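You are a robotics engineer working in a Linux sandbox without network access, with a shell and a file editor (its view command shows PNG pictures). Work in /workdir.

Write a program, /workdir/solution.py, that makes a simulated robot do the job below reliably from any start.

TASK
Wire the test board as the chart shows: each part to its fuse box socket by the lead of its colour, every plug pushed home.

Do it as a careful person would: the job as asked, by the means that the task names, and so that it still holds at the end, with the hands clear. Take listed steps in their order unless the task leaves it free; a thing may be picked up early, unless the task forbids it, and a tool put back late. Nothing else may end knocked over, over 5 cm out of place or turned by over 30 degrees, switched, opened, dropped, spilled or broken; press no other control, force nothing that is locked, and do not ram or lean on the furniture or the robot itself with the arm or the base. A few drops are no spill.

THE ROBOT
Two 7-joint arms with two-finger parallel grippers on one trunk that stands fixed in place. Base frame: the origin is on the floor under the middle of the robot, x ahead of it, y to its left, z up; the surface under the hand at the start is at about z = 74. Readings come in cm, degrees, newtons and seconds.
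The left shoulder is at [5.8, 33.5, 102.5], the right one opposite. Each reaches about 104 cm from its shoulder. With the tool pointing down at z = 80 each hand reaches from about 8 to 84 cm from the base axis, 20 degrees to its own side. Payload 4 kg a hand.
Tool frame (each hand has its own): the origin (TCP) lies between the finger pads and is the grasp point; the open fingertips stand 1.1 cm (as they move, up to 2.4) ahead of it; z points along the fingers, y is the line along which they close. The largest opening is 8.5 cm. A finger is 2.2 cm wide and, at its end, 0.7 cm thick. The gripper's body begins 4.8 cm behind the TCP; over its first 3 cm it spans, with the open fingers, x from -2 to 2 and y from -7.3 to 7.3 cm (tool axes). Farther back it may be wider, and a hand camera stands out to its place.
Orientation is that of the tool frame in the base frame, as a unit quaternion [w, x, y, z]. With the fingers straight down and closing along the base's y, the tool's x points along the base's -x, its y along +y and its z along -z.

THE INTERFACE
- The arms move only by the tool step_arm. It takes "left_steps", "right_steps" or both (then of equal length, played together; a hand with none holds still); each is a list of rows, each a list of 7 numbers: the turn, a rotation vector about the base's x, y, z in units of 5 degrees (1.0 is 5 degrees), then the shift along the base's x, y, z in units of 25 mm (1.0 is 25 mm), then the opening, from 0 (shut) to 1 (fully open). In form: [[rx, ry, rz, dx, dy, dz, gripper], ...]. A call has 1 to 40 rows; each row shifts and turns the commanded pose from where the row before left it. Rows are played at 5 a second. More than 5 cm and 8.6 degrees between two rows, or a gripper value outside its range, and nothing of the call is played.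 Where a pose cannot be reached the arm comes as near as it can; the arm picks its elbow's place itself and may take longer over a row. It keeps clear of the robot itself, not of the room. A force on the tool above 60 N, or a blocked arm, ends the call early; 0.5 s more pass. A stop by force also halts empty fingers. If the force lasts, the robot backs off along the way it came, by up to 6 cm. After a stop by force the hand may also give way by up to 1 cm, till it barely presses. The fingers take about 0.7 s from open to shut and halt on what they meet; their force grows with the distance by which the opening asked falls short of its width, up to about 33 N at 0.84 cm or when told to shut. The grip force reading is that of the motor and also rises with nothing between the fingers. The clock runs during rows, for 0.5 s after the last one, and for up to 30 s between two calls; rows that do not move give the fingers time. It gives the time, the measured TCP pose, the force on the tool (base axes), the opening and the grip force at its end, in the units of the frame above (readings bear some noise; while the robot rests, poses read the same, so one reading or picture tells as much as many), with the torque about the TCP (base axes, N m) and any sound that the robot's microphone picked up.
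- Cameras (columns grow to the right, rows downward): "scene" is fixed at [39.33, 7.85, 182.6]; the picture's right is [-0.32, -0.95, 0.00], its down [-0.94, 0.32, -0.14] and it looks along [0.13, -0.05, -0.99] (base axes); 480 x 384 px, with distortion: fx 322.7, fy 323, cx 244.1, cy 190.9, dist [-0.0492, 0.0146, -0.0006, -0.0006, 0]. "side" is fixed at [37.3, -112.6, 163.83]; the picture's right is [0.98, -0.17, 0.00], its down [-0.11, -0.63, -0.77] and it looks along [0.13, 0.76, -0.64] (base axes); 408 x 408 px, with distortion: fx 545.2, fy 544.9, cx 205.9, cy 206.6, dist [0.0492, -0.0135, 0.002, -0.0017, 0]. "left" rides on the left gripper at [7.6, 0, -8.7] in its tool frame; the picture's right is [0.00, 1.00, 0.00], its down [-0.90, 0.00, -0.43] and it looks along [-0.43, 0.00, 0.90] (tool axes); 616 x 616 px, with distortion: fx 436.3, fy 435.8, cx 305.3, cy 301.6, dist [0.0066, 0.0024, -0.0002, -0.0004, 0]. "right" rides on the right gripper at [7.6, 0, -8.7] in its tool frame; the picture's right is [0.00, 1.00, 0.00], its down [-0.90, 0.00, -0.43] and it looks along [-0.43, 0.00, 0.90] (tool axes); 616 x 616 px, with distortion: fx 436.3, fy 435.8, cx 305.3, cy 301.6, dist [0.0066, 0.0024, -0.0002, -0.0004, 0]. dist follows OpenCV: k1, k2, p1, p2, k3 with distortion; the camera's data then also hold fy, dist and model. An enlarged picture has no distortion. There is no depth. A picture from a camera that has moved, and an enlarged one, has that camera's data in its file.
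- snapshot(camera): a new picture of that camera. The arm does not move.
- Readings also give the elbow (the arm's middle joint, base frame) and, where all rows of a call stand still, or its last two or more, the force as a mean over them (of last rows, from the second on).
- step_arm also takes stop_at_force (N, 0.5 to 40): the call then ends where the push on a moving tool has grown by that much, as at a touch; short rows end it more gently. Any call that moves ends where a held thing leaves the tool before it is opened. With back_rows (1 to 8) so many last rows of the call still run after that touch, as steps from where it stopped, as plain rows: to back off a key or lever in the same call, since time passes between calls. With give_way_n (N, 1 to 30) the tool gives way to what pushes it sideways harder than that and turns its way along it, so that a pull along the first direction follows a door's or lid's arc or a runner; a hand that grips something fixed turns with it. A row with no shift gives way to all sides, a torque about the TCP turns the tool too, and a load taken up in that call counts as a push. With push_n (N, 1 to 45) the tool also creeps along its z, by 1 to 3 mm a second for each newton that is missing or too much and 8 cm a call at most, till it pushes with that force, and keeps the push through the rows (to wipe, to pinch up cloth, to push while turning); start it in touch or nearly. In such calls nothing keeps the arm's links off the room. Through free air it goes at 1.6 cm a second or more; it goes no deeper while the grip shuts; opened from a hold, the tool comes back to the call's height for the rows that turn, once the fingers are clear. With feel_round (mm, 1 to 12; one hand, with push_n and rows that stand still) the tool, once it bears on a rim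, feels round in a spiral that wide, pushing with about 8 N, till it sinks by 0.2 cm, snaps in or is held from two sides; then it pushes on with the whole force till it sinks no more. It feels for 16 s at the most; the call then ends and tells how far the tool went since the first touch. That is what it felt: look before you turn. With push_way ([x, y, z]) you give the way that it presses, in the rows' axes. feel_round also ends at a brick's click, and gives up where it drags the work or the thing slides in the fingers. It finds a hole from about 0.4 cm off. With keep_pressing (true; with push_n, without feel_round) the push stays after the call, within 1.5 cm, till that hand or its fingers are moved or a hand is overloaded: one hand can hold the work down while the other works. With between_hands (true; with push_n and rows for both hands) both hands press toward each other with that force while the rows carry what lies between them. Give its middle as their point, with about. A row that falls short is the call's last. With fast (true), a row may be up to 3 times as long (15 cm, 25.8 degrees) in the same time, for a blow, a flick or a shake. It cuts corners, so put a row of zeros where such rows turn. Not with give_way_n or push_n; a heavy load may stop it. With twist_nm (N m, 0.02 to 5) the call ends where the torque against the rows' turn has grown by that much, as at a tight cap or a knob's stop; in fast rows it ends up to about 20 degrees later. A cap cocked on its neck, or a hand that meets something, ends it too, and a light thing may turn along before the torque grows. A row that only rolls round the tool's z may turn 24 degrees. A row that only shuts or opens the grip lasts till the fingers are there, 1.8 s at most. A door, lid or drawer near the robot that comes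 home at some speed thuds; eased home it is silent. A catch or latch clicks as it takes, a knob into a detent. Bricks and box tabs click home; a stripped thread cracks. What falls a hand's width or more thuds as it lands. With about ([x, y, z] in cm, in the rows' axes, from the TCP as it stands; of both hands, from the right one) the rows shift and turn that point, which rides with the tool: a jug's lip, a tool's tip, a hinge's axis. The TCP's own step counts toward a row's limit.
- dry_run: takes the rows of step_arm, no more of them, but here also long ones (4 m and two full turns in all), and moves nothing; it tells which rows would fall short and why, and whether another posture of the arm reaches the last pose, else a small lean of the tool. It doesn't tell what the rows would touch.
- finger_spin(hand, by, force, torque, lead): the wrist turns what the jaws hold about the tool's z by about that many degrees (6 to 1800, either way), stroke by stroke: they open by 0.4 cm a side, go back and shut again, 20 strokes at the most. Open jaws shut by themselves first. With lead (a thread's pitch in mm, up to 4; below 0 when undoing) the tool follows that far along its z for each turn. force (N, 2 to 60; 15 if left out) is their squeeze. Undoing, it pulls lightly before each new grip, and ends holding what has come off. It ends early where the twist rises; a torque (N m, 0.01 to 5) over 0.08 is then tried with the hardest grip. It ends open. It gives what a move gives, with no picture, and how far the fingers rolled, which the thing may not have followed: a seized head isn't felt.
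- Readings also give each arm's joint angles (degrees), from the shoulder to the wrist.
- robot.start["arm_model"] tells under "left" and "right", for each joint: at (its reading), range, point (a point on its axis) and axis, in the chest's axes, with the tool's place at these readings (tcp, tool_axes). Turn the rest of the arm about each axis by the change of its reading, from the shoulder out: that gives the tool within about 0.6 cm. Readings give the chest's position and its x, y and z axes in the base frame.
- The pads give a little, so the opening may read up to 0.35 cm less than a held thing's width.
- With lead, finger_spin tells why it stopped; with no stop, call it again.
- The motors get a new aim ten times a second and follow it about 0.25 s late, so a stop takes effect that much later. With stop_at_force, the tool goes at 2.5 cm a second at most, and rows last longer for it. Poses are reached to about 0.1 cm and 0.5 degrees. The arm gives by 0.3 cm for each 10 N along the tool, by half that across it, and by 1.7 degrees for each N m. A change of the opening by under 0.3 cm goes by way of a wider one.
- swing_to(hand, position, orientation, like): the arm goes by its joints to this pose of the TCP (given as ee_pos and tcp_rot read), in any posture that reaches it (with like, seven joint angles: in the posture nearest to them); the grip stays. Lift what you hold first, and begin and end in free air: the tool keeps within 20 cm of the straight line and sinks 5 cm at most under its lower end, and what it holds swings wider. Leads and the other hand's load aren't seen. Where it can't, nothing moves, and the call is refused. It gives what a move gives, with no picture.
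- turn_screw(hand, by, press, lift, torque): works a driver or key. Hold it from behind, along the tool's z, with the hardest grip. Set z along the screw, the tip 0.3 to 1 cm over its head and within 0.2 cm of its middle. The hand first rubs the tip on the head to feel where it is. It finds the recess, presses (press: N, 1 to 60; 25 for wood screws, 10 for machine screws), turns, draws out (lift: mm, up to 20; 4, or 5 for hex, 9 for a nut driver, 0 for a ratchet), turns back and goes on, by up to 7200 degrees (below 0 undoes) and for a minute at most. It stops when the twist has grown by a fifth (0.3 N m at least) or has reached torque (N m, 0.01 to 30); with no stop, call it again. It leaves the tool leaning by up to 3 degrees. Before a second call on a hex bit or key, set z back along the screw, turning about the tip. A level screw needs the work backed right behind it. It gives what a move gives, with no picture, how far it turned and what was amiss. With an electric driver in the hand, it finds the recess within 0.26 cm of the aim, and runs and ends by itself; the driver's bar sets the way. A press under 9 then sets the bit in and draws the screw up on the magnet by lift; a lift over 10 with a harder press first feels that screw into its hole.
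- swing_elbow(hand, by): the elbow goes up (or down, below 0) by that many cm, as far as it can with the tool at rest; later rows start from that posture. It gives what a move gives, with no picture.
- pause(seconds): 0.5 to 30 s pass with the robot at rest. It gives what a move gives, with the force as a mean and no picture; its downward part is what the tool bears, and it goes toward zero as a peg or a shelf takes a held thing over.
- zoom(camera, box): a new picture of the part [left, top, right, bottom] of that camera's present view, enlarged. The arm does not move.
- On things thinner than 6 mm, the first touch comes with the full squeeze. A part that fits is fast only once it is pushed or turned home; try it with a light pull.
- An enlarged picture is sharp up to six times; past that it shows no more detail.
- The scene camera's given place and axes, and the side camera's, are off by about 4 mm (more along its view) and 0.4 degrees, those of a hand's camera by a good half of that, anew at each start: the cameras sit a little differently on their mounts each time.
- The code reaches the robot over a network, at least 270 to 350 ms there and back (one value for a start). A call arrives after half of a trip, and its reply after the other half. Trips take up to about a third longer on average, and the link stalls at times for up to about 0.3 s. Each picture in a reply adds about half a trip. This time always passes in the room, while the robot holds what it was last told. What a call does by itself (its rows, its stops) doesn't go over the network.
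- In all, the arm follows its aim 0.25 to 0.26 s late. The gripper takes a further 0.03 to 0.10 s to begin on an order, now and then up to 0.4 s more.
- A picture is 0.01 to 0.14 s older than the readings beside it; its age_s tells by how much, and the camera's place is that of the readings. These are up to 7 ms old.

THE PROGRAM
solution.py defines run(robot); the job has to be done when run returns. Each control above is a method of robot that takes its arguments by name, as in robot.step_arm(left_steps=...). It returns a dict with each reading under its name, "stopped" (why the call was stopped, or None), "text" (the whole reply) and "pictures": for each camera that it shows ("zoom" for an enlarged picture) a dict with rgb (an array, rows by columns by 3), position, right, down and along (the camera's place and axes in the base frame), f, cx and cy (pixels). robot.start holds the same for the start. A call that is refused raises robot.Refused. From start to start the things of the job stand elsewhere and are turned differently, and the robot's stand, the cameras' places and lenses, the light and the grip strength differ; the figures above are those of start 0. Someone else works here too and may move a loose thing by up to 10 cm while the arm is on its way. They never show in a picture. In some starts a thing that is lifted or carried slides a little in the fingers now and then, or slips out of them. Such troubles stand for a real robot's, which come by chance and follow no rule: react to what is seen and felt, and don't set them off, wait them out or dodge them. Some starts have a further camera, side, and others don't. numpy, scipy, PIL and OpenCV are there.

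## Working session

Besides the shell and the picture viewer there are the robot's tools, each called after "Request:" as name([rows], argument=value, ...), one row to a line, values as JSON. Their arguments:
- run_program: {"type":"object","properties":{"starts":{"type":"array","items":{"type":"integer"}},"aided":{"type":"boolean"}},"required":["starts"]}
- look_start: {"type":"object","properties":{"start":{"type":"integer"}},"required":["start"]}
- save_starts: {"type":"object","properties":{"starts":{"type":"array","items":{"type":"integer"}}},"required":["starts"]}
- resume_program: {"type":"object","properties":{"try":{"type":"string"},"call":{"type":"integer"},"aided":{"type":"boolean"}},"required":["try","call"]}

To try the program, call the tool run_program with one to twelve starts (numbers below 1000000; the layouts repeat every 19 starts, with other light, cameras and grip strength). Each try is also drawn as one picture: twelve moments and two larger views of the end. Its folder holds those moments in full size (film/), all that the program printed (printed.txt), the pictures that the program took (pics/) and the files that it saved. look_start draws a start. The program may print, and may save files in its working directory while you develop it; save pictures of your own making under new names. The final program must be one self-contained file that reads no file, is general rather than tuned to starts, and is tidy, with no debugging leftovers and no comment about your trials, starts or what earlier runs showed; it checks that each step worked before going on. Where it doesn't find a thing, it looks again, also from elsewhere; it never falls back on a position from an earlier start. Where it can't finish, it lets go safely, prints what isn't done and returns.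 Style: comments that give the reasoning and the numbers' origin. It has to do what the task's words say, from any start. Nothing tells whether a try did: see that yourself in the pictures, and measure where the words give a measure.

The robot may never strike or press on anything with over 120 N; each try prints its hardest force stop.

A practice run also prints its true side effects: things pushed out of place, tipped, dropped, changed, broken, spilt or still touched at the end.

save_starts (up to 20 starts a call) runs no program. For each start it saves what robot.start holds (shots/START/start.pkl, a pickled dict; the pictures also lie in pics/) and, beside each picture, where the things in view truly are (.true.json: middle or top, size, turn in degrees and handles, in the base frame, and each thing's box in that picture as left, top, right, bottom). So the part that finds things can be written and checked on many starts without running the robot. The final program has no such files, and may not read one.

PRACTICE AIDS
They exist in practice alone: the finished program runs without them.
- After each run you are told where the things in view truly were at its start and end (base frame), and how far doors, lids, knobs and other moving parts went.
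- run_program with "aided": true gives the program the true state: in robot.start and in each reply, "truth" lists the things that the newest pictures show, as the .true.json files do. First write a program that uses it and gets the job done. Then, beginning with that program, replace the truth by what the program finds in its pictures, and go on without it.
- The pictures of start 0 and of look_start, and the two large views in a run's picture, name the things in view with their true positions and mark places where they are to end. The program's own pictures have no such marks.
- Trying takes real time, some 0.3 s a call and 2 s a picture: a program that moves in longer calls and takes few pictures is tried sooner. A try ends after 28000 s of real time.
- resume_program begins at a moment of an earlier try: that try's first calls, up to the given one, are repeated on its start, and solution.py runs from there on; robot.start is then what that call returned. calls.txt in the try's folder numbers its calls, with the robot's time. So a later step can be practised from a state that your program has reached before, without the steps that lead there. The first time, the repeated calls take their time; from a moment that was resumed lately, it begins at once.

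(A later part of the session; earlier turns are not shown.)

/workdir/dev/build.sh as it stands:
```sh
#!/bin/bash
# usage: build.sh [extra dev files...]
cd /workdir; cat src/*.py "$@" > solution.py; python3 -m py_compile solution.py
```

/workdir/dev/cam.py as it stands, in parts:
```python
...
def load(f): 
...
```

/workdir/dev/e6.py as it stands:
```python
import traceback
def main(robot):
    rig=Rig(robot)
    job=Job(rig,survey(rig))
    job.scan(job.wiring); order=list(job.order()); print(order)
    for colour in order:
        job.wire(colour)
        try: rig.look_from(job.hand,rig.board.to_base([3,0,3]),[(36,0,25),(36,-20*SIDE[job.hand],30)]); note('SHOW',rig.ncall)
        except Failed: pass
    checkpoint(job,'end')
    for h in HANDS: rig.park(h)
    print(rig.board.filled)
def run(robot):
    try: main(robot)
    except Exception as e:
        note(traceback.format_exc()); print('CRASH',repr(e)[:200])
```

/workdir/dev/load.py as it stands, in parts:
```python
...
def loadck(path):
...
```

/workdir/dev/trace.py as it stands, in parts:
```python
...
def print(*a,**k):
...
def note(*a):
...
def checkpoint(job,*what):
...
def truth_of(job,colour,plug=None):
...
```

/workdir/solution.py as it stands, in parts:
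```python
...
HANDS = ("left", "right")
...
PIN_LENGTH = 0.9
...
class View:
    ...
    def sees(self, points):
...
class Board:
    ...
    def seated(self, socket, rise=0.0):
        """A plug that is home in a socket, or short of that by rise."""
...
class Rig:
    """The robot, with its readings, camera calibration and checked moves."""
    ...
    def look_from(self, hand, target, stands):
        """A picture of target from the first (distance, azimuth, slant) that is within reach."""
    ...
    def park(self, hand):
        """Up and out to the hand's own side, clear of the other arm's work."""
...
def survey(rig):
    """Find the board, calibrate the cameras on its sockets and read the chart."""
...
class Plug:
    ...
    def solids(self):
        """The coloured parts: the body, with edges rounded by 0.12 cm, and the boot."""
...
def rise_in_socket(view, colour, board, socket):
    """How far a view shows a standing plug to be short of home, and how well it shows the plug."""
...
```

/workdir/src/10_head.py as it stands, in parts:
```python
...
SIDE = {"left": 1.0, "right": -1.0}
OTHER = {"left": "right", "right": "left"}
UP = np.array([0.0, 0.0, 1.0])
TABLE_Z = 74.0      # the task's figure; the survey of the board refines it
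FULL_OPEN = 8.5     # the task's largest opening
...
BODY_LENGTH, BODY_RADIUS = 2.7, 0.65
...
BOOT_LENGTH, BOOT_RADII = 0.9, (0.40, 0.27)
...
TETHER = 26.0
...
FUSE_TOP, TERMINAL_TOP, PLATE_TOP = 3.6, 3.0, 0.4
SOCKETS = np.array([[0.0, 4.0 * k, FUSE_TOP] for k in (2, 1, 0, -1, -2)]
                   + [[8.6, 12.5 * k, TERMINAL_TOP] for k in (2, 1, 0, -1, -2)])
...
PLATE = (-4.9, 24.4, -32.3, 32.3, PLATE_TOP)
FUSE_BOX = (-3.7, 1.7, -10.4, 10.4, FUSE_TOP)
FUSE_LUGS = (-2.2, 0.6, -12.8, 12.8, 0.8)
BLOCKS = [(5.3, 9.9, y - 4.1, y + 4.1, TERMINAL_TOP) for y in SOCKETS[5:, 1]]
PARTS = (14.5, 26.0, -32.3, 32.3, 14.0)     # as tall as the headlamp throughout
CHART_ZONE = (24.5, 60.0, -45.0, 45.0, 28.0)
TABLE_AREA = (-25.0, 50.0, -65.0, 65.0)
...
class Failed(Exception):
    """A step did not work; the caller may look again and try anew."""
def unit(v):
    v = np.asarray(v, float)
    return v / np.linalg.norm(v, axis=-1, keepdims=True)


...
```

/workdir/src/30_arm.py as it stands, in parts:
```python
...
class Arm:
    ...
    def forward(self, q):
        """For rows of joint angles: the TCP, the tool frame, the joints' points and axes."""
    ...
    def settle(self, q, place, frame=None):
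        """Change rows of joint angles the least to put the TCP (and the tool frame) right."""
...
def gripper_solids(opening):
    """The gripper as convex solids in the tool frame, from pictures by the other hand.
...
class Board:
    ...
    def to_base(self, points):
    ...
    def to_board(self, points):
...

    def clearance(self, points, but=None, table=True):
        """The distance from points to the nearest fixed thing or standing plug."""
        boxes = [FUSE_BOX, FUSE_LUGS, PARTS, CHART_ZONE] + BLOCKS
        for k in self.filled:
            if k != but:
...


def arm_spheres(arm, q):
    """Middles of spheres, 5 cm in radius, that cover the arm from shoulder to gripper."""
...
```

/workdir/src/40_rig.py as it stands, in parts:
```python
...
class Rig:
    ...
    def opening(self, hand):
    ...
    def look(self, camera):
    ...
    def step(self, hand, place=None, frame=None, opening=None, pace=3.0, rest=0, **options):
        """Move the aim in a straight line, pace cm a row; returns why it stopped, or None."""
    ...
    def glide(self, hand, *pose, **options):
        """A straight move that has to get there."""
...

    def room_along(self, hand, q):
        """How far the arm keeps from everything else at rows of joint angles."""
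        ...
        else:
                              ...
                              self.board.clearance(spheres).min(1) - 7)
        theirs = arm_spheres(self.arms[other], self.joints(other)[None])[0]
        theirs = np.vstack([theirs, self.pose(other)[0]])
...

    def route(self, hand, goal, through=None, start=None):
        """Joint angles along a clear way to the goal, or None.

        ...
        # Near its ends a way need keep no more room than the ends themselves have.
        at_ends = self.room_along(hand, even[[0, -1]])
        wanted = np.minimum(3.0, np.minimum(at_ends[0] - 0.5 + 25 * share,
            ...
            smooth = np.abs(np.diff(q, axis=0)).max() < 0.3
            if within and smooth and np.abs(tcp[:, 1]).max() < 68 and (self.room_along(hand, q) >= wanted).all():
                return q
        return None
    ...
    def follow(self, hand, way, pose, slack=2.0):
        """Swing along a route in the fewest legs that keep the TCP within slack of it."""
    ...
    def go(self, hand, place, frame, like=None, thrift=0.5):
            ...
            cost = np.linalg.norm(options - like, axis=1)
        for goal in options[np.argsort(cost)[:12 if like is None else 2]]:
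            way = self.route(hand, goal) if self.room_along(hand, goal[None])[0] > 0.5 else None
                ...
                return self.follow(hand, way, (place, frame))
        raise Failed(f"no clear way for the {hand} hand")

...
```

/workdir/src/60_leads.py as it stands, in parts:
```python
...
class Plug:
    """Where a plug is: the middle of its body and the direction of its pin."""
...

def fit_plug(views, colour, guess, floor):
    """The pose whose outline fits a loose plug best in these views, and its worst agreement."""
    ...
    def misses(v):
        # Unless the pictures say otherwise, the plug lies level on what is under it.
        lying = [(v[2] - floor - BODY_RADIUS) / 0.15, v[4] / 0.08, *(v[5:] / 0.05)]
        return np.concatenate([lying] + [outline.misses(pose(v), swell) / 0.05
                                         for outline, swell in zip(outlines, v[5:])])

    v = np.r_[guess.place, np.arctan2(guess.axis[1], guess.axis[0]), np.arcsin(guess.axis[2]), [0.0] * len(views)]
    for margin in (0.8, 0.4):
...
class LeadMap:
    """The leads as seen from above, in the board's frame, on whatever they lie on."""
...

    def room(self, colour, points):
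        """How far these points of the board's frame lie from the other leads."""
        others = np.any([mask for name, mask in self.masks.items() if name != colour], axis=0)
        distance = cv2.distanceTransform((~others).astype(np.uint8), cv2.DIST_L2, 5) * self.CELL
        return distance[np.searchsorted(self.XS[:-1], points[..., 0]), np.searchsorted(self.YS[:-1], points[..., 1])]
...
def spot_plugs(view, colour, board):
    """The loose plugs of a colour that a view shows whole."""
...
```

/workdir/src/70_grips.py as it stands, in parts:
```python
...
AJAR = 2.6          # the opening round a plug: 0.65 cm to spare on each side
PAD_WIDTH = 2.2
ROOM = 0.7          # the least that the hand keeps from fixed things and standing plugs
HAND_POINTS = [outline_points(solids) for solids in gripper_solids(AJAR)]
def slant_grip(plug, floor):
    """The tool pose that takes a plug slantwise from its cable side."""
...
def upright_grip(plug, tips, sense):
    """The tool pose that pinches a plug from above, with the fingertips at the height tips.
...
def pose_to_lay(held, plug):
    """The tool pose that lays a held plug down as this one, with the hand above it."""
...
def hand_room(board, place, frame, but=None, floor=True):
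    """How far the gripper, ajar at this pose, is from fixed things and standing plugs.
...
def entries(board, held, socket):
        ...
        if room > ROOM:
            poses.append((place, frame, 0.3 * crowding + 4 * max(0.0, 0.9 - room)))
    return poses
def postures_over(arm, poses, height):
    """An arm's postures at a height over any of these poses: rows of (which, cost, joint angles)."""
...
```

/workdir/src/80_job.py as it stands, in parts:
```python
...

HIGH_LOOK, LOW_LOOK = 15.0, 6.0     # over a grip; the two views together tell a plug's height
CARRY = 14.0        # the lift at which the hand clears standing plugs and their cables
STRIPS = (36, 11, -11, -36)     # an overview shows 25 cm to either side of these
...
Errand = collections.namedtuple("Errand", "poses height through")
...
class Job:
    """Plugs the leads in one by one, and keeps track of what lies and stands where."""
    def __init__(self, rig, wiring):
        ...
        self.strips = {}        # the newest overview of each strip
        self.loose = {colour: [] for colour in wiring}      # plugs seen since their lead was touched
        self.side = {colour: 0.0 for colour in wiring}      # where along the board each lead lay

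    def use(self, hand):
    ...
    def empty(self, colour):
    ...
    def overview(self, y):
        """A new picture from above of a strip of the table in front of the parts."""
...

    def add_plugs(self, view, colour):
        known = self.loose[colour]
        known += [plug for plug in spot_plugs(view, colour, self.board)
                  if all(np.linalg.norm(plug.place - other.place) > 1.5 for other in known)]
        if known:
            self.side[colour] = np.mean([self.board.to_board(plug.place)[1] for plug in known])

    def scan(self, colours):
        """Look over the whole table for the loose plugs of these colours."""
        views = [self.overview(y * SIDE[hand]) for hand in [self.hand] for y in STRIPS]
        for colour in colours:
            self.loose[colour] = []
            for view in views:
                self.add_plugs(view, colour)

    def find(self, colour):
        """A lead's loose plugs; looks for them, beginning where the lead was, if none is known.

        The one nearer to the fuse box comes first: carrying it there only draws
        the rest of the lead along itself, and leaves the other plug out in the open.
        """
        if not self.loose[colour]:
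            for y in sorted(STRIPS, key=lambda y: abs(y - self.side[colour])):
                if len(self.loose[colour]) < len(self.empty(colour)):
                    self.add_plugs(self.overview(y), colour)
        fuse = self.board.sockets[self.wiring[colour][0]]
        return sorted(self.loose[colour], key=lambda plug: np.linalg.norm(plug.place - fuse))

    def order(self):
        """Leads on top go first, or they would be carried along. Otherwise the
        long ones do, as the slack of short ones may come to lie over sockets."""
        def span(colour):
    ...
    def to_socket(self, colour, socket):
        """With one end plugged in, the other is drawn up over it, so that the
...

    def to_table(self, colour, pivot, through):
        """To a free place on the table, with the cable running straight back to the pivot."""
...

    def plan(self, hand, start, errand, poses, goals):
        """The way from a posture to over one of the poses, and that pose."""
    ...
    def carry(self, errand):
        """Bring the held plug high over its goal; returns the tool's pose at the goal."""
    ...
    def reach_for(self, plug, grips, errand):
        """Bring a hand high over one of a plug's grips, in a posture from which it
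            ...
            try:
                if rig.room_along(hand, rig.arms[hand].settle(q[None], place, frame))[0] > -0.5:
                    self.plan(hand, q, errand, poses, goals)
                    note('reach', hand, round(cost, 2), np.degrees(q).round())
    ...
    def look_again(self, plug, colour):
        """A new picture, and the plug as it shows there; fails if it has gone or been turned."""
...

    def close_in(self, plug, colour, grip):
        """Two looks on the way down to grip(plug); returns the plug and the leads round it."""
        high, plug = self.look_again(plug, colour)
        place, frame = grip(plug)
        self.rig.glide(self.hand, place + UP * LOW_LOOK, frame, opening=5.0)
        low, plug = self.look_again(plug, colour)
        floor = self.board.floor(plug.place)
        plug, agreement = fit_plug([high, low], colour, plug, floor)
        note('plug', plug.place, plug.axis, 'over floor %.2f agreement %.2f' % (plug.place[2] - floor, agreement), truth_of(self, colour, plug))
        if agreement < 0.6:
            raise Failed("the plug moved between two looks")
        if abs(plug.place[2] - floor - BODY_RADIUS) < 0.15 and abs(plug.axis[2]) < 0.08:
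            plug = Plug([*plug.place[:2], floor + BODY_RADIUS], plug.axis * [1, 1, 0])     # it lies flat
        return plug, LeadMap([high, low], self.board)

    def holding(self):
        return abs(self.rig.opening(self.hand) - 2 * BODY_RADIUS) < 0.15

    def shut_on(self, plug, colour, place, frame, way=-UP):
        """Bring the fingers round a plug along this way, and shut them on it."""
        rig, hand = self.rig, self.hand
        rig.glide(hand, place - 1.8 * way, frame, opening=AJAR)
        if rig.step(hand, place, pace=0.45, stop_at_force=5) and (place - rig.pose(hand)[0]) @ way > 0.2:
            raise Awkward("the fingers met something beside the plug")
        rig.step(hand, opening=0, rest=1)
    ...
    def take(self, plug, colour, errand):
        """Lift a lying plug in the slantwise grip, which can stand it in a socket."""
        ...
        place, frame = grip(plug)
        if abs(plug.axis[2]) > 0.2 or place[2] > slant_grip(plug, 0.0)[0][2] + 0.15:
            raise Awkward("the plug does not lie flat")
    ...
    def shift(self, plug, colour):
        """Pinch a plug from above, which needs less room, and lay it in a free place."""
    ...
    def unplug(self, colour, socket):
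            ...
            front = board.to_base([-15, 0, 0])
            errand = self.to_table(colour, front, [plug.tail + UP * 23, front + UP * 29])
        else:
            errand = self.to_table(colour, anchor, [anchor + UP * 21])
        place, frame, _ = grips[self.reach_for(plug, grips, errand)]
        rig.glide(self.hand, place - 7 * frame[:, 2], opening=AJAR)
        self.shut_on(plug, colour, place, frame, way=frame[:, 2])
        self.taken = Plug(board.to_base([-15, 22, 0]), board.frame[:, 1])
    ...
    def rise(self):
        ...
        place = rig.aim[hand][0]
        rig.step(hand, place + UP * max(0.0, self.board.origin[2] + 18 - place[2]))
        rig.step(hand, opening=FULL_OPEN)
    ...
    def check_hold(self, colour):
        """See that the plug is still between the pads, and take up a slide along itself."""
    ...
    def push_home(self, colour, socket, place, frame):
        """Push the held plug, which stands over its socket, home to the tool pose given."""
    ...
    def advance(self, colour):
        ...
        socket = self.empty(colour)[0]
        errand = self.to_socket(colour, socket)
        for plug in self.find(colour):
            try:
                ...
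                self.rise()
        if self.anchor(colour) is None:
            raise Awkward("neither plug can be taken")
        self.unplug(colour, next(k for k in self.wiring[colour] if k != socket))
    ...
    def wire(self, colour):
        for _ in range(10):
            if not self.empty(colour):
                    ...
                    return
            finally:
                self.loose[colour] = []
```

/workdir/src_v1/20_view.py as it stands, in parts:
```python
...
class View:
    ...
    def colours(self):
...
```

```bash
cd /workdir && python3 - <<'EOF'
def sub(p,a,b,n=1):
    s=open(p).read(); assert s.count(a)>=1,(p,a); open(p,'w').write(s.replace(a,b))
def between(p,a,b,new):
    s=open(p).read(); i=s.index(a); j=s.index(b,i); open(p,'w').write(s[:i]+new+s[j:])
sub('src/10_head.py','return v / np.linalg.norm(v, axis=-1, keepdims=True)','return v / np.maximum(np.linalg.norm(v, axis=-1, keepdims=True), 1e-9)')

# arches as obstacles
sub('src/30_arm.py','''    def clearance(self, points, but=None, table=True):
        """The distance from points to the nearest fixed thing or standing plug."""
        boxes = [FUSE_BOX, FUSE_LUGS, PARTS, CHART_ZONE] + BLOCKS
''','''    def arches(self):
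        """Boxes round the cables of the standing plugs, which are stiff enough to stand in the air."""
        for colour in set(self.filled.values()):
            ends = SOCKETS[[k for k in self.filled if self.filled[k] == colour]]
            low, high = ends.min(0) - 3, ends.max(0) + 3
            span = np.linalg.norm(ends[0] - ends[-1]) if len(ends) == 2 else TETHER
            yield low[0], high[0], low[1], high[1], FUSE_TOP + BODY_LENGTH + BOOT_LENGTH + 14 - 0.35 * span

    def clearance(self, points, but=None, table=True, arches=False):
        """The distance from points to the nearest fixed thing or standing plug."""
        boxes = [FUSE_BOX, FUSE_LUGS, PARTS, CHART_ZONE] + BLOCKS + (list(self.arches()) if arches else [])
''')
p='src/40_rig.py'
between(p,'    def room_along(','        theirs = arm_spheres','''    def room_along(self, hand, q, arches=False):
        """How far the arm keeps from everything else at rows of joint angles."""
        arm, other = self.arms[hand], OTHER[hand]
        tcp, tool, _, _ = arm.forward(q)
        fingers, rest = gripper_solids(min(self.opening(hand), FULL_OPEN))
        corners = np.vstack(fingers + rest) @ tool.transpose(0, 2, 1) + tcp[:, None]
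        spheres = arm_spheres(arm, q)
        if self.board is None:      # until the board is found, keep over its tallest part
            room = np.minimum(corners[..., 2].min(1), spheres[..., 2].min(1) - 5) - TABLE_Z - PARTS[4]
        else:
            room = np.minimum(self.board.clearance(corners, arches=arches).min(1),
                              self.board.clearance(spheres, arches=arches).min(1) - 7)
''')
sub(p,'def route(self, hand, goal, through=None, start=None):','def route(self, hand, goal, through=None, start=None, arches=False):')
sub(p,'at_ends = self.room_along(hand, even[[0, -1]])','at_ends = self.room_along(hand, even[[0, -1]], arches)')
sub(p,'''            if within and smooth and np.abs(tcp[:, 1]).max() < 68 and (self.room_along(hand, q) >= wanted).all():
''','''            if (within and smooth and np.abs(tcp[:, 1]).max() < 68
                    and (self.room_along(hand, q, arches) >= wanted).all()):
''')
between(p,'        for goal in options[np.argsort(cost)[:12','        raise Failed(f"no clear way for','''        goals = [goal for goal in options[np.argsort(cost)[:12 if like is None else 2]]
                 if self.room_along(hand, goal[None])[0] > 0.5]
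        for arches, goal in itertools.product((True, False), goals):
            way = self.route(hand, goal, arches=arches)
            if way is not None:
                return self.follow(hand, way, (place, frame))
''')

p='src/60_leads.py'
sub(p,'def fit_plug(views, colour, guess, floor):','def fit_plug(views, colour, guess, floor):')
sub(p,'''        # Unless the pictures say otherwise, the plug lies level on what is under it.
        lying = [(v[2] - floor - BODY_RADIUS) / 0.15, v[4] / 0.08, *(v[5:] / 0.05)]
''','''        # One picture tells no height, so then the plug is taken to lie level on what is under it.
        lying = [(v[2] - floor - BODY_RADIUS) / (0.15 * doubt), v[4] / (0.08 * doubt), *(v[5:] / 0.05)]
''')
sub(p,'''    v = np.r_[guess.place, np.arctan2''','''    doubt = 1 if len(views) == 1 else 5
    v = np.r_[guess.place, np.arctan2''')
sub(p,'''    def room(self, colour, points):
        """How far these points of the board's frame lie from the other leads."""
        others = np.any([mask for name, mask in self.masks.items() if name != colour], axis=0)
''','''    def room(self, colours, points):
        """How far these points of the board's frame lie from the leads of these colours."""
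        others = np.any([mask & (name in colours) for name, mask in self.masks.items()], axis=0)
''')

p='src/70_grips.py'
sub(p,"ROOM = 0.7          # the least","ROOM = 0.5          # the least")
sub(p,"4 * max(0.0, 0.9 - room)","4 * max(0.0, 0.8 - room)")

p='src/80_job.py'
sub(p,'''HIGH_LOOK, LOW_LOOK = 15.0, 6.0     # over a grip; the two views together tell a plug's height
''','''HIGH_LOOK, LOW_LOOK = 15.0, 8.0     # over a grip
ASIDE = 4.5         # for the two low looks: as far as the plug stays between the open fingers
''')
sub(p,'''        self.loose = {colour: [] for colour in wiring}      # plugs seen since their lead was touched
''','''        self.loose = {}         # for each lead, the plugs seen since it was last touched
''')
between(p,'    def add_plugs(','    def order(','''    def add_plugs(self, view, colour):
        known = self.loose.setdefault(colour, [])
        known += [plug for plug in spot_plugs(view, colour, self.board)
                  if all(np.linalg.norm(plug.place - other.place) > 1.5 for other in known)]
        if known:
            self.side[colour] = np.mean([self.board.to_board(plug.place)[1] for plug in known])

    def scan(self):
        """Look over the whole table, from the side of the hand that is out."""
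        self.loose = {}
        for y in np.multiply(STRIPS, SIDE[self.hand]):
            view = self.overview(y)
            for colour in self.wiring:
                self.add_plugs(view, colour)

    def find(self, colour):
        """A lead's loose plugs; unless they are known, looks for them, first where the lead was.

        The one nearer to the fuse box comes first: carrying it there only draws
        the rest of the lead along itself, and leaves the other plug out in the open.
        """
        if not self.loose.get(colour):
            for y in sorted(STRIPS, key=lambda y: abs(y - self.side[colour])):
                if len(self.loose.get(colour, [])) < len(self.empty(colour)):
                    self.add_plugs(self.overview(y), colour)
        fuse = self.board.sockets[self.wiring[colour][0]]
        return sorted(self.loose.pop(colour), key=lambda plug: np.linalg.norm(plug.place - fuse))

''')
sub(p,'''        """Leads on top go first, or they would be carried along. Otherwise the
        long ones do, as the slack of short ones may come to lie over sockets."""''','''        """Leads on top go first, or they would be carried along. Otherwise those
        that span far do, as their cables then stand in the lowest arches."""''')
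between(p,'    def to_table(','    def plan(','''    def to_table(self, colour, pivot, through, away_from):
        """To a free place on the table where an arm can take the plug slantwise.

        The stiff cable would turn the plug unless it runs straight back to the pivot.
        """
        board = self.board
        angles, radii = (v.reshape(-1, 1) for v in np.meshgrid(np.radians(np.arange(0, 360, 6)), [22, 24.5, 27]))
        axes = np.c_[np.cos(angles), np.sin(angles), 0 * angles]
        places = board.to_board(pivot) * [1, 1, 0] + radii * axes + UP * BODY_RADIUS
        lying = [other for other in self.wiring if other != colour and self.empty(other)]
        room = LeadMap(self.strips.values(), board).room(
            lying, places[:, None] + np.array([-2, 0, 2])[:, None] * axes[:, None]).min(1)
        spots = []
        for place, axis, free in zip(places, axes, room):
            if TABLE_AREA[0] + 4 < place[0] < PLATE[0] - 3 and abs(place[1]) < 48:
                plug = Plug(board.to_base(place), board.frame @ axis)
                grip = slant_grip(plug, 0.0)
                strain = min(postures_over(arm, [(*grip, 0.0)], CARRY)[:, 1].min(initial=np.inf)
                             for arm in self.rig.arms.values())
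                # A plug that is let go may roll or turn, so more room than the fingers need counts.
                cost = (strain + 2 * max(0.0, 4 - free) + max(0.0, 4 - hand_room(board, *grip, floor=False))
                        + max(0.0, 5 - np.linalg.norm(plug.place - away_from)))
                spots += [(cost, plug)] if np.isfinite(cost) else []
        spots = sorted(spots, key=lambda spot: spot[0])[:10]
        note('spots', [(round(c, 1), board.to_board(p.place)[:2]) for c, p in spots[:3]])
        return Errand(lambda held: [(*pose_to_lay(held, plug), cost) for cost, plug in spots], CARRY - 3, through)

    def aside(self, colour, plug, place):
        """To the table, for a plug that lay like this and is now at that place."""
        anchor = self.anchor(colour)
        if anchor is None:
            return self.to_table(colour, plug.place - 24 * plug.axis, [], place)
        over_board = self.board.to_board(place)[0] > FUSE_BOX[0]
        return self.to_table(colour, anchor, [anchor + UP * 21] if over_board else [], place)

''')
sub(p,'''                if rig.room_along(hand, rig.arms[hand].settle(q[None], place, frame))[0] > -0.5:
''','''                links = arm_spheres(rig.arms[hand], rig.arms[hand].settle(q[None], place, frame))
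                if self.board.clearance(links).min() > 6:
''')
between(p,'    def close_in(','    def holding(','''    def close_in(self, plug, colour, grip):
        """Measure a plug on the way down to grip(plug); returns it and the leads round it.

        Looks from both sides tell how high it lies and how far its cable lifts its tail.
        """
        high, plug = self.look_again(plug, colour)
        place, frame = grip(plug)
        views = []
        for side in (ASIDE, -ASIDE):
            stand = place + UP * LOW_LOOK + side * frame[:, 1]
            if hand_room(self.board, stand, frame) < 3:
                stand += UP * (HIGH_LOOK - LOW_LOOK)
            self.rig.step(self.hand, stand, frame)
            views.append(self.rig.look(self.hand))
        floor = self.board.floor(plug.place)
        plug, agreement = fit_plug(views + [high], colour, plug, floor)
        note('plug', plug.place, plug.axis, 'over floor %.2f agreement %.2f' % (plug.place[2] - floor, agreement), truth_of(self, colour, plug))
        if agreement < 0.6:
            raise Failed("the plug moved between two looks")
        if abs(plug.place[2] - floor - BODY_RADIUS) < 0.12 and abs(plug.axis[2]) < 0.06:
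            plug = Plug([*plug.place[:2], floor + BODY_RADIUS], plug.axis * [1, 1, 0])     # it lies flat
        return plug, LeadMap([high], self.board)

''')
sub(p,'''        rig.glide(hand, place - 1.8 * way, frame, opening=AJAR)
''','''        rig.glide(hand, place - 5 * way, frame, opening=AJAR)
        rig.glide(hand, place - 1.8 * way)
''')
sub(p,'''        if abs(plug.axis[2]) > 0.2 or place[2]''','''        if not -0.55 < plug.axis[2] < 0.12 or place[2]''')
sub(p,'''[plug.tail + UP * 23, front + UP * 29])''','''[plug.tail + UP * 23, front + UP * 29], plug.place)''')
sub(p,'''            errand = self.to_table(colour, anchor, [anchor + UP * 21])
''','''            errand = self.to_table(colour, anchor, [anchor + UP * 21], plug.place)
''')
sub(p,'''        rig.glide(self.hand, place - 7 * frame[:, 2], opening=AJAR)
''','')
sub(p,'self.board.origin[2] + 18 - place[2]','self.board.origin[2] + 20 - place[2]')
between(p,'        errand = self.to_socket(colour, socket)\n        for plug','        if self.anchor(colour) is None:\n            raise Awk','''        errand, plugs = self.to_socket(colour, socket), self.find(colour)
        for plug in plugs:
            try:
                self.take(plug, colour, errand)
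            except Awkward as trouble:
                print(f"{colour} lead: {trouble}")
                self.rise()
                continue
            self.check_hold(colour)
            return self.push_home(colour, socket, *self.carry(errand))
        for plug in plugs:
            try:
                return self.shift(plug, colour)
            except Awkward as trouble:
                print(f"{colour} lead: {trouble}")
                self.rise()
''')
sub(p,'''            finally:
                self.loose[colour] = []
''','')
sub(p,'for _ in range(10):','for _ in range(7):')
sub('dev/e6.py','job.scan(job.wiring)','job.scan()')
EOF
cat > v/t4.py <<'EOF'
exec(open('dev/load.py').read())
for ck,colour,socket,plug in (('012_start0/ck379','orange',7,Plug([41.24,3.13,74.68],[-.98,.04,0])),('012_start1/ck429','yellow',8,Plug([42.6,20.1,74.68],[-.6,.8,0]))):
    job,_=loadck(f'runs/{ck}.pkl'); rig=job.rig; t0=time.time()
    e=job.aside(colour,plug,plug.place); print(time.time()-t0)
    print(job.reach_for(plug,[(*upright_grip(plug,74.4,s),0.) for s in (1,-1)],e))
EOF
python3 v/t4.py; dev/build.sh dev/trace.py dev/e6.py
```

```text
    spots [(np.float64(0.3), array([-20.06,  14.07])), (np.float64(1.0), array([-18.07,  16.06])), (np.float64(1.2), array([ -8.34, -29.68]))]
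1.5793890953063965
   swing right [ 34. -56. 114.] [-94.  22. -82.  81.  22.  96. 145.]
    reach left 0.82 [   0.   53.  -77.   94. -127.  -77.  -83.]
   swing left [41.24  3.13 91.77] [   0.   52.  -77.   93. -128.  -78.  -83.]
0
    spots [(np.float64(0.6), array([-20.06, -18.07])), (np.float64(1.3), array([-18.07, -20.06])), (np.float64(1.4), array([-19.82, -14.4 ]))]
1.6669349670410156
    reach left 2.21 [-25.  39. -70. 108.  41.  63.  -8.]
   swing left [42.6  20.1  91.77] [-26.  38. -71. 107.  40.  65.  -7.]
1
```

```bash
cd /workdir && cat >> src/80_job.py <<'EOF'
    def inspect(self):
        """Look at the standing plugs; returns how far each one that shows is short of home."""
        rig, board, rises = self.rig, self.board, {}
        for y, azimuth in ((0, 0), (19, 0), (-19, 0), (-8, 35), (8, -35), (22, -30), (-22, 30)):
            if len(rises) == len(board.filled):
                break
            target = board.to_base([5, y, 4])
            if target[1] * SIDE[self.hand] < -10 or azimuth * SIDE[self.hand] > 0:
                self.use(OTHER[self.hand])
            try:
                view = rig.look_from(self.hand, target, [(32, azimuth, 48), (34, azimuth - 15 * SIDE[self.hand], 40)])
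            except Failed:
                continue
            note('SHOW', rig.ncall) if (y, azimuth) == (0, 0) else 0
            for socket, colour in board.filled.items():
                if socket not in rises and view.sees(np.vstack(board.seated(socket, PIN_LENGTH / 2).solids())).all():
                    rise, agreement = rise_in_socket(view, colour, board, socket)
                    note('socket', socket, 'rise %.2f agreement %.2f' % (rise, agreement))
                    if agreement > 0.6:
                        rises[socket] = rise
        return rises


EOF
python3 - <<'EOF'
p='/workdir/src/80_job.py'; s=open(p).read()
s=s.replace('''                    return


    def inspect''','''                    return

    def inspect''')
open(p,'w').write(s)
EOF
cat > dev/e6.py <<'EOF'
import traceback
def main(robot):
    rig=Rig(robot)
    job=Job(rig,survey(rig))
    job.scan(); order=list(job.order()); print(order)
    for colour in order*2:
        job.wire(colour)
    checkpoint(job,'end')
    r=job.inspect()
    for h in HANDS: rig.park(h)
    print(len(rig.board.filled),len(r),np.array(list(r.values())))
def run(robot):
    try: main(robot)
    except Exception as e:
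        note(traceback.format_exc()); print('CRASH',repr(e)[:200])
EOF
dev/build.sh dev/trace.py dev/e6.py; python3 -m pyflakes solution.py 2>/dev/null | head
```

```text
(no output)
```

Request:
run_program(starts=[0,1,2,3,4,5,6,7], aided=true)

```text
start 0: the program ran to its end; ended at 922 s after 448 calls; force stops 0; side effects: none; picture: runs/013_start0/film.png
truly, at the start (base frame, cm): blue lead middle [47.8, 16.3, 74.3]; blue bullet plug middle [48.5, 33.4, 74.6], turned 177.0 degrees; blue bullet plug middle [47.2, -0.9, 74.6], turned -2.0 degrees; green lead middle [46.7, -25.8, 74.4]; green bullet plug middle [51.0, -9.2, 74.6], turned -15.0 degrees; green bullet plug middle [41.9, -42.3, 74.6], turned 164.0 degrees; orange lead middle [42.0, 9.5, 74.3]; orange bullet plug middle [42.9, 26.7, 74.6], turned 176.0 degrees; orange bullet plug middle [41.2, -7.7, 74.6], turned -2.0 degrees; yellow lead middle [52.5, 16.0, 74.3]; yellow bullet plug middle [52.9, 33.2, 74.6], turned 178.0 degrees; yellow bullet plug middle [52.1, -1.2, 74.6], turned -1.0 degrees; red lead middle [46.7, -32.5, 74.3]; red bullet plug middle [47.3, -15.3, 74.6], turned -2.0 degrees; red bullet plug middle [45.9, -49.6, 74.6], turned 177.0 degrees
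truly, at the end (base frame, cm): blue lead middle [68.7, 9.3, 81.1]; blue bullet plug middle [70.5, 20.0, 78.3], turned 103.0 degrees; blue bullet plug middle [61.9, -1.0, 78.9], turned 172.0 degrees; green lead middle [70.1, 6.2, 80.6]; green bullet plug middle [61.9, 3.0, 79.0], turned 6.0 degrees; green bullet plug middle [70.5, 7.5, 78.3], turned 77.0 degrees; orange lead middle [70.6, -8.4, 81.4]; orange bullet plug middle [70.5, -5.0, 78.3], turned 68.0 degrees; orange bullet plug middle [61.9, -9.0, 78.9], turned -171.0 degrees; yellow lead middle [68.1, -13.4, 80.4]; yellow bullet plug middle [70.5, -17.5, 78.3], turned 37.0 degrees; yellow bullet plug middle [61.9, -5.0, 78.9], turned 180.0 degrees; red lead middle [63.6, -20.8, 81.9]; red bullet plug middle [70.5, -29.9, 78.4], turned 35.0 degrees; red bullet plug middle [61.9, -13.0, 78.9], turned -121.0 degrees
board at [61.93 -4.99 74.03], turned -0.0 degrees; sockets fit to 0.09 px
['blue', 'yellow', 'green', 'red', 'orange']
blue lead: no arm has room to take the plug
yellow lead: no arm has room to take the plug
green lead: the hand has no room at the plug
red lead: the plug does not lie flat
red lead: no arm has room to take the plug
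orange lead: the hand has no room at the plug
10 10 [-0.05 -0.05 -0.    0.05 -0.05 -0.05  0.05  0.15  0.1   0.05]

start 1: the program ran to its end; ended at 1246 s after 564 calls; force stops 0; side effects: none; picture: runs/013_start1/film.png
truly, at the start (base frame, cm): blue lead middle [42.7, 21.2, 74.3]; blue bullet plug middle [43.9, 38.3, 74.6], turned 176.0 degrees; blue bullet plug middle [41.6, 4.0, 74.6], turned -3.0 degrees; green lead middle [48.3, -19.7, 74.3]; green bullet plug middle [46.3, -2.6, 74.6], turned 7.0 degrees; green bullet plug middle [50.2, -36.7, 74.6], turned -174.0 degrees; orange lead middle [36.1, 10.5, 74.3]; orange bullet plug middle [36.1, 27.7, 74.6], turned 180.0 degrees; orange bullet plug middle [36.2, -6.7, 74.6], turned 1.0 degrees; yellow lead middle [49.4, 26.5, 74.3]; yellow bullet plug middle [52.2, 43.5, 74.6], turned 170.0 degrees; yellow bullet plug middle [46.8, 9.5, 74.6], turned -8.0 degrees; red lead middle [44.0, -28.2, 74.3]; red bullet plug middle [42.7, -11.1, 74.6], turned 5.0 degrees; red bullet plug middle [45.1, -45.3, 74.6], turned -177.0 degrees
truly, at the end (base frame, cm): blue lead middle [63.6, 14.3, 81.7]; blue bullet plug middle [65.5, 25.0, 78.3], turned 0.0 degrees; blue bullet plug middle [56.9, 4.1, 78.9], turned 176.0 degrees; green lead middle [59.0, 11.0, 81.4]; green bullet plug middle [56.9, 8.0, 78.9], turned -2.0 degrees; green bullet plug middle [65.4, 12.6, 78.3], turned -79.0 degrees; orange lead middle [65.0, -3.1, 81.4]; orange bullet plug middle [65.5, 0.0, 78.3], turned 75.0 degrees; orange bullet plug middle [56.9, -4.0, 78.9], turned -172.0 degrees; yellow lead middle [62.4, -9.2, 80.8]; yellow bullet plug middle [65.4, -12.5, 78.3], turned -2.0 degrees; yellow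 bullet plug middle [56.9, 0.0, 78.9], turned -169.0 degrees; red lead middle [64.5, -14.7, 80.8]; red bullet plug middle [56.9, -8.0, 78.9], turned 82.0 degrees; red bullet plug middle [65.5, -25.0, 78.3], turned -176.0 degrees
board at [56.9   0.01 74.05], turned 0.0 degrees; sockets fit to 0.10 px
looking at the chart again: the chart's lettering does not match the board's
['blue', 'red', 'yellow', 'green', 'orange']
yellow lead: no arm has room to take the plug
green lead: the hand has no room at the plug
green lead: the plug did not snap home
green lead: the plug did not snap home
green lead: the hand has no room at the plug
green lead: the plug did not snap home
green lead: the plug did not snap home
orange lead: no arm has room to take the plug
10 10 [-0.05 -0.05 -0.1  -0.1  -0.05 -0.1  -0.    0.1  -0.    0.25]

start 2: the program ran to its end; ended at 1779 s after 777 calls; force stops 0; side effects: none; picture: runs/013_start2/film.png
truly, at the start (base frame, cm): blue lead middle [40.5, 9.6, 74.6]; blue bullet plug middle [50.1, 23.4, 74.7], turned 134.0 degrees; blue bullet plug middle [36.8, -6.6, 74.6], turned -1.0 degrees; green lead middle [44.9, -36.9, 74.3]; green bullet plug middle [42.2, -20.0, 74.6], turned 10.0 degrees; green bullet plug middle [47.5, -53.9, 74.6], turned -172.0 degrees; orange lead middle [38.0, 21.2, 74.3]; orange bullet plug middle [37.5, 38.2, 74.6], turned -177.0 degrees; orange bullet plug middle [39.6, 4.3, 74.6], turned 10.0 degrees; yellow lead middle [45.6, 10.7, 74.3]; yellow bullet plug middle [45.3, 27.9, 74.6], turned -178.0 degrees; yellow bullet plug middle [46.3, -6.5, 74.6], turned 3.0 degrees; red lead middle [38.7, -36.6, 74.3]; red bullet plug middle [37.1, -19.6, 74.6], turned 6.0 degrees; red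 bullet plug middle [40.1, -53.8, 74.6], turned -175.0 degrees; wiring chart middle [88.4, -2.2, 87.3], turned -92.0 degrees
truly, at the end (base frame, cm): blue lead middle [58.4, 4.5, 80.8]; blue bullet plug middle [60.5, 15.0, 78.3], turned 73.0 degrees; blue bullet plug middle [51.9, -5.9, 78.9], turned 166.0 degrees; green lead middle [59.7, 2.6, 80.4]; green bullet plug middle [52.0, -2.0, 79.0], turned -5.0 degrees; green bullet plug middle [60.5, 2.5, 78.3], turned -120.0 degrees; orange lead middle [54.4, -12.7, 79.5]; orange bullet plug middle [51.9, -14.0, 79.0], turned -80.0 degrees; orange bullet plug middle [60.5, -10.0, 78.3], turned -149.0 degrees; yellow lead middle [45.7, -27.6, 77.2]; yellow bullet plug middle [43.7, -35.9, 74.7], turned -115.0 degrees; yellow bullet plug middle [47.2, -13.3, 75.9], turned 2.0 degrees; red lead middle [60.0, -24.8, 83.3]; red bullet plug middle [51.9, -18.0, 78.9], turned 81.0 degrees; red bullet plug middle [60.5, -35.0, 78.3], turned 151.0 degrees
board at [51.91 -9.94 74.04], turned -0.0 degrees; sockets fit to 0.09 px
looking at the chart again: the chart's lettering does not match the board's
['blue', 'red', 'yellow', 'green', 'orange']
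blue lead: the plug does not lie flat
blue lead: the plug does not lie flat
yellow lead: the plug does not lie flat
yellow lead: the hand has no room at the plug
yellow lead: the fingers shut to 0.00 cm, not on a plug alone
yellow lead: the hand has no room at the plug
yellow lead: the fingers shut to 0.00 cm, not on a plug alone
yellow lead: the hand has no room at the plug
yellow lead: the fingers shut to 0.00 cm, not on a plug alone
yellow lead: the hand has no room at the plug
yellow lead: the fingers shut to 0.00 cm, not on a plug alone
yellow lead: the hand has no room at the plug
yellow lead: the fingers shut to 0.00 cm, not on a plug alone
yellow lead: the hand has no room at the plug
yellow lead: the fingers shut to 0.02 cm, not on a plug alone
green lead: the hand has no room at the plug
green lead: the plug did not snap home
orange lead: the plug does not lie flat
orange lead: no arm has room to take the plug
orange lead: the plug does not lie flat
orange lead: the plug does not lie flat
yellow lead: the hand has no room at the plug
yellow lead: no arm has room to take the plug
yellow lead: the hand has no room at the plug
yellow lead: the hand has no room at the plug
yellow lead: the plug is no longer where it was seen
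yellow lead: the hand has no room at the plug
yellow lead: the hand has no room at the plug
yellow lead: the plug is no longer where it was seen
yellow lead: the hand has no room at the plug
yellow lead: no arm has room to take the plug
yellow lead: the plug is no longer where it was seen
yellow lead: the hand has no room at the plug
yellow lead: no arm has room to take the plug
yellow lead: the plug is no longer where it was seen
yellow lead: the hand has no room at the plug
yellow lead: no arm has room to take the plug
yellow lead: the plug is no longer where it was seen
yellow lead: the hand has no room at the plug
yellow lead: no arm has room to take the plug
yellow lead: the plug is no longer where it was seen
8 8 [-0.  -0.1  0.1  0.1 -0.1 -0.   0.1 -0. ]

start 3: the program ran to its end; ended at 1742 s after 776 calls; force stops 0; side effects: none; picture: runs/013_start3/film.png
truly, at the start (base frame, cm): blue lead middle [41.8, 30.2, 74.3]; blue bullet plug middle [41.2, 47.4, 74.6], turned -178.0 degrees; blue bullet plug middle [42.4, 13.1, 74.6], turned 3.0 degrees; green lead middle [38.0, -17.7, 74.3]; green bullet plug middle [38.7, -0.6, 74.6], turned -2.0 degrees; green bullet plug middle [37.1, -34.9, 74.6], turned 177.0 degrees; orange lead middle [36.6, 26.8, 74.3]; orange bullet plug middle [35.9, 44.0, 74.6], turned -178.0 degrees; orange bullet plug middle [37.4, 9.7, 74.6], turned 3.0 degrees; yellow lead middle [43.6, 22.0, 74.3]; yellow bullet plug middle [40.1, 38.7, 74.7], turned -160.0 degrees; yellow bullet plug middle [46.5, 5.1, 74.6], turned 11.0 degrees; red lead middle [48.4, -20.1, 74.3]; red bullet plug middle [50.1, -3.1, 74.6], turned -6.0 degrees; red bullet plug middle [46.5, -37.2, 74.6], turned 173.0 degrees
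truly, at the end (base frame, cm): blue lead middle [62.9, 19.0, 80.7]; blue bullet plug middle [65.4, 29.9, 78.4], turned 18.0 degrees; blue bullet plug middle [56.9, 9.0, 78.9], turned 114.0 degrees; green lead middle [65.2, 14.4, 80.6]; green bullet plug middle [56.9, 13.0, 78.9], turned 11.0 degrees; green bullet plug middle [65.4, 17.5, 78.4], turned 69.0 degrees; orange lead middle [65.3, 2.8, 80.5]; orange bullet plug middle [65.5, 5.0, 78.3], turned 78.0 degrees; orange bullet plug middle [56.9, 1.0, 78.9], turned -155.0 degrees; yellow lead middle [58.2, -1.0, 81.4]; yellow bullet plug middle [65.5, -7.5, 78.3], turned 52.0 degrees; yellow bullet plug middle [56.8, 5.0, 79.0], turned 173.0 degrees; red lead middle [57.5, -11.9, 81.4]; red bullet plug middle [65.5, -20.0, 78.3], turned 74.0 degrees; red bullet plug middle [56.9, -3.1, 79.0], turned -55.0 degrees
board at [56.89  5.   74.  ], turned 0.1 degrees; sockets fit to 0.12 px
['red', 'yellow', 'blue', 'green', 'orange']
red lead: the plug does not lie flat
red lead: the hand has no room at the plug
red lead: the fingers met something beside the plug
red lead: a cable lies too close to the plug
red lead: the fingers met something beside the plug
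red lead: a cable lies too close to the plug
red lead: a cable lies too close to the plug
red lead: the fingers met something beside the plug
red lead: a cable lies too close to the plug
red lead: the hand has no room at the plug
yellow lead: a cable lies too close to the plug
blue lead: a cable lies too close to the plug
green lead: the hand has no room at the plug
orange lead: no arm has room to take the plug
red lead: the hand has no room at the plug
red lead: no arm has room to take the plug
10 10 [-0.1   0.05 -0.1  -0.1  -0.   -0.1   0.05 -0.05 -0.    0.05]

start 4: the program ran to its end; ended at 1486 s after 705 calls; force stops 0; side effects: none; picture: runs/013_start4/film.png
truly, at the start (base frame, cm): blue lead middle [51.9, 29.3, 74.3]; blue bullet plug middle [54.6, 46.3, 74.6], turned -8.0 degrees; blue bullet plug middle [48.4, 12.5, 74.6], turned 166.0 degrees; green lead middle [46.5, -23.9, 74.3]; green bullet plug middle [51.6, -7.5, 74.6], turned -17.0 degrees; green bullet plug middle [41.2, -40.2, 74.6], turned 162.0 degrees; orange lead middle [40.9, 23.8, 74.3]; orange bullet plug middle [39.6, 40.9, 74.6], turned -176.0 degrees; orange bullet plug middle [42.4, 6.7, 74.6], turned 5.0 degrees; yellow lead middle [51.0, 18.4, 74.4]; yellow bullet plug middle [51.2, 35.5, 74.6], turned -1.0 degrees; yellow bullet plug middle [50.3, 1.3, 74.6], turned 178.0 degrees; red lead middle [45.6, -12.2, 74.3]; red bullet plug middle [45.7, 5.0, 74.6], turned -1.0 degrees; red bullet plug middle [45.3, -29.3, 74.6], turned 178.0 degrees
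truly, at the end (base frame, cm): blue lead middle [68.3, 14.6, 83.5]; blue bullet plug middle [70.5, 25.0, 78.3], turned 5.0 degrees; blue bullet plug middle [61.8, 4.1, 79.0], turned 147.0 degrees; green lead middle [70.2, 11.3, 80.6]; green bullet plug middle [61.9, 8.0, 78.9], turned 10.0 degrees; green bullet plug middle [70.5, 12.5, 78.3], turned 71.0 degrees; orange lead middle [70.2, -2.5, 79.8]; orange bullet plug middle [61.9, -3.9, 78.9], turned 5.0 degrees; orange bullet plug middle [70.5, 0.0, 78.3], turned 73.0 degrees; yellow lead middle [65.6, -5.3, 80.4]; yellow bullet plug middle [70.5, -12.5, 78.3], turned -43.0 degrees; yellow bullet plug middle [61.9, 0.0, 78.9], turned 105.0 degrees; red lead middle [69.9, -14.5, 81.7]; red bullet plug middle [61.9, -8.0, 79.0], turned 66.0 degrees; red bullet plug middle [70.5, -25.0, 78.3], turned -145.0 degrees
board at [61.89  0.05 74.06], turned -0.0 degrees; sockets fit to 0.15 px
['red', 'yellow', 'blue', 'green', 'orange']
red lead: no arm has room to take the plug
yellow lead: the plug does not lie flat
yellow lead: a cable lies too close to the plug
yellow lead: the hand has no room at the plug
blue lead: no arm has room to take the plug
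green lead: the hand has no room at the plug
orange lead: the plug did not snap home
orange lead: the hand has no room at the plug
orange lead: the plug does not lie flat
orange lead: no arm has room to take the plug
orange lead: the hand has no room at the plug
orange lead: no arm has room to take the plug
orange lead: no arm has room to take the plug
orange lead: no arm has room to take the plug
orange lead: the hand has no room at the plug
orange lead: the plug does not lie flat
orange lead: no arm has room to take the plug
10 10 [-0.1  -0.15 -0.   -0.15 -0.05 -0.1   0.1   0.1   0.1  -0.  ]

start 5: the program ran to its end; ended at 1442 s after 660 calls; force stops 0; side effects: none; picture: runs/013_start5/film.png
truly, at the start (base frame, cm): blue lead middle [38.4, 25.2, 74.3]; blue bullet plug middle [38.7, 42.4, 74.6], turned 179.0 degrees; blue bullet plug middle [38.3, 8.1, 74.6], turned 0.0 degrees; green lead middle [44.6, -26.8, 74.3]; green bullet plug middle [44.4, -9.7, 74.6], turned 1.0 degrees; green bullet plug middle [44.6, -44.0, 74.6], turned 180.0 degrees; orange lead middle [30.1, 20.8, 74.3]; orange bullet plug middle [29.8, 37.9, 74.6], turned -179.0 degrees; orange bullet plug middle [30.6, 3.6, 74.6], turned 2.0 degrees; yellow lead middle [43.4, 25.8, 74.3]; yellow bullet plug middle [44.8, 42.9, 74.6], turned 175.0 degrees; yellow bullet plug middle [42.0, 8.7, 74.6], turned -4.0 degrees; red lead middle [37.8, -16.7, 74.3]; red bullet plug middle [43.8, -0.6, 74.6], turned -20.0 degrees; red bullet plug middle [31.6, -32.7, 74.6], turned 158.0 degrees
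truly, at the end (base frame, cm): blue lead middle [58.5, 13.8, 80.7]; blue bullet plug middle [60.5, 25.0, 78.3], turned 55.0 degrees; blue bullet plug middle [51.9, 4.0, 78.9], turned 97.0 degrees; green lead middle [60.2, 11.3, 80.5]; green bullet plug middle [51.9, 8.0, 78.9], turned 10.0 degrees; green bullet plug middle [60.5, 12.5, 78.3], turned 97.0 degrees; orange lead middle [61.6, -4.9, 79.1]; orange bullet plug middle [56.0, -3.3, 75.0], turned 151.0 degrees; orange bullet plug middle [60.4, -0.1, 78.4], turned 68.0 degrees; yellow lead middle [59.9, -4.6, 80.2]; yellow bullet plug middle [51.9, 0.0, 79.0], turned -94.0 degrees; yellow bullet plug middle [60.5, -12.5, 78.4], turned -63.0 degrees; red lead middle [59.6, -16.1, 81.3]; red bullet plug middle [51.9, -8.0, 78.9], turned 10.0 degrees; red bullet plug middle [60.5, -25.0, 78.3], turned 92.0 degrees
board at [51.92  0.   74.02], turned -0.0 degrees; sockets fit to 0.09 px
['blue', 'red', 'yellow', 'green', 'orange']
blue lead: the plug does not lie flat
yellow lead: no arm has room to take the plug
yellow lead: the plug does not lie flat
yellow lead: the plug does not lie flat
green lead: the hand has no room at the plug
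orange lead: no arm has room to take the plug
orange lead: the plug did not snap home
orange lead: the plug did not snap home
orange lead: the plug did not snap home
orange lead: the plug did not snap home
orange lead: no arm has room to take the plug
orange lead: the plug did not snap home
orange lead: the plug did not snap home
10 9 [-0.   -0.    0.05 -0.    0.05  0.1   0.15  0.2   0.1 ]

start 6: the program ran to its end; ended at 880 s after 402 calls; force stops 0; side effects: none; picture: runs/013_start6/film.png
truly, at the start (base frame, cm): blue lead middle [33.2, 15.5, 74.3]; blue bullet plug middle [36.2, 32.4, 74.6], turned 170.0 degrees; blue bullet plug middle [30.3, -1.4, 74.6], turned -9.0 degrees; green lead middle [42.8, -23.0, 74.3]; green bullet plug middle [41.6, -5.8, 74.6], turned 4.0 degrees; green bullet plug middle [43.9, -40.1, 74.6], turned -177.0 degrees; orange lead middle [32.2, 26.6, 74.4]; orange bullet plug middle [34.3, 9.6, 74.7], turned 3.0 degrees; yellow lead middle [42.6, 21.2, 74.3]; yellow bullet plug middle [45.7, 38.1, 74.6], turned 169.0 degrees; yellow bullet plug middle [39.6, 4.3, 74.6], turned -10.0 degrees; red lead middle [34.7, -20.4, 74.3]; red bullet plug middle [37.4, -3.5, 74.6], turned -9.0 degrees; red bullet plug middle [31.7, -37.4, 74.6], turned 170.0 degrees
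truly, at the end (base frame, cm): blue lead middle [56.9, 14.7, 85.2]; blue bullet plug middle [60.5, 25.0, 78.3], turned -73.0 degrees; blue bullet plug middle [51.9, 4.0, 78.9], turned -88.0 degrees; green lead middle [60.0, 11.4, 80.6]; green bullet plug middle [51.9, 8.0, 78.9], turned 22.0 degrees; green bullet plug middle [60.4, 12.6, 78.3], turned 76.0 degrees; orange lead middle [54.1, -1.0, 81.6]; orange bullet plug middle [60.4, 0.0, 78.3], turned -134.0 degrees; yellow lead middle [57.8, -8.3, 79.1]; yellow bullet plug middle [60.5, -12.5, 78.4], turned 31.0 degrees; yellow bullet plug middle [51.8, 0.0, 79.0], turned 171.0 degrees; red lead middle [53.3, -16.8, 85.4]; red bullet plug middle [51.9, -8.0, 79.1], turned 99.0 degrees; red bullet plug middle [60.4, -24.9, 78.4], turned -82.0 degrees
board at [51.9   0.   74.03], turned 0.1 degrees; sockets fit to 0.08 px
['red', 'yellow', 'green', 'orange', 'blue']
yellow lead: no arm has room to take the plug
green lead: the hand has no room at the plug
orange lead: no arm has room to take the plug
orange lead: the plug does not lie flat
10 10 [ 0.1  -0.05  0.05 -0.05 -0.   -0.   -0.05  0.05  0.1   0.05]

start 7: the program ran to its end; ended at 1109 s after 518 calls; force stops 0; side effects: none; picture: runs/013_start7/film.png
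truly, at the start (base frame, cm): blue lead middle [34.5, 16.5, 74.3]; blue bullet plug middle [34.6, 33.7, 74.6], turned 179.0 degrees; blue bullet plug middle [34.5, -0.6, 74.6], turned 0.0 degrees; green lead middle [50.3, -26.9, 74.3]; green bullet plug middle [46.3, -10.2, 74.6], turned 14.0 degrees; green bullet plug middle [54.2, -43.6, 74.6], turned -167.0 degrees; orange lead middle [39.2, 23.6, 74.3]; orange bullet plug middle [38.6, 40.7, 74.6], turned -178.0 degrees; orange bullet plug middle [39.9, 6.4, 74.6], turned 3.0 degrees; yellow lead middle [49.2, 24.4, 74.3]; yellow bullet plug middle [53.8, 41.0, 74.6], turned 158.0 degrees; yellow bullet plug middle [45.5, 7.7, 74.6], turned -14.0 degrees; red lead middle [50.0, -17.4, 74.4]; red bullet plug middle [46.8, -0.7, 74.6], turned 12.0 degrees; red bullet plug middle [53.6, -34.1, 74.7], turned -156.0 degrees
truly, at the end (base frame, cm): blue lead middle [63.3, 14.1, 80.8]; blue bullet plug middle [65.6, 25.0, 78.4], turned 75.0 degrees; blue bullet plug middle [56.9, 4.0, 78.9], turned 116.0 degrees; green lead middle [64.4, 12.7, 80.5]; green bullet plug middle [56.9, 8.0, 78.9], turned 1.0 degrees; green bullet plug middle [65.4, 12.5, 78.4], turned -135.0 degrees; orange lead middle [64.6, -3.1, 81.4]; orange bullet plug middle [65.4, 0.0, 78.3], turned 75.0 degrees; orange bullet plug middle [56.9, -4.0, 78.9], turned -168.0 degrees; yellow lead middle [62.4, -8.9, 81.0]; yellow bullet plug middle [65.5, -12.5, 78.3], turned -72.0 degrees; yellow bullet plug middle [56.9, 0.0, 78.9], turned 179.0 degrees; red lead middle [64.6, -14.5, 81.1]; red bullet plug middle [56.9, -8.0, 78.9], turned 10.0 degrees; red bullet plug middle [65.5, -25.0, 78.5], turned -155.0 degrees
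board at [56.91  0.03 74.02], turned -0.1 degrees; sockets fit to 0.08 px
looking at the chart again: the chart's lettering does not match the board's
['blue', 'red', 'yellow', 'green', 'orange']
yellow lead: the plug did not snap home
yellow lead: no arm has room to take the plug
green lead: the hand has no room at the plug
green lead: the plug did not snap home
orange lead: the hand has no room at the plug
orange lead: the plug does not lie flat
orange lead: no arm has room to take the plug
10 10 [-0.05 -0.05 -0.05 -0.05 -0.    0.1  -0.1  -0.    0.2   0.2 ]
```

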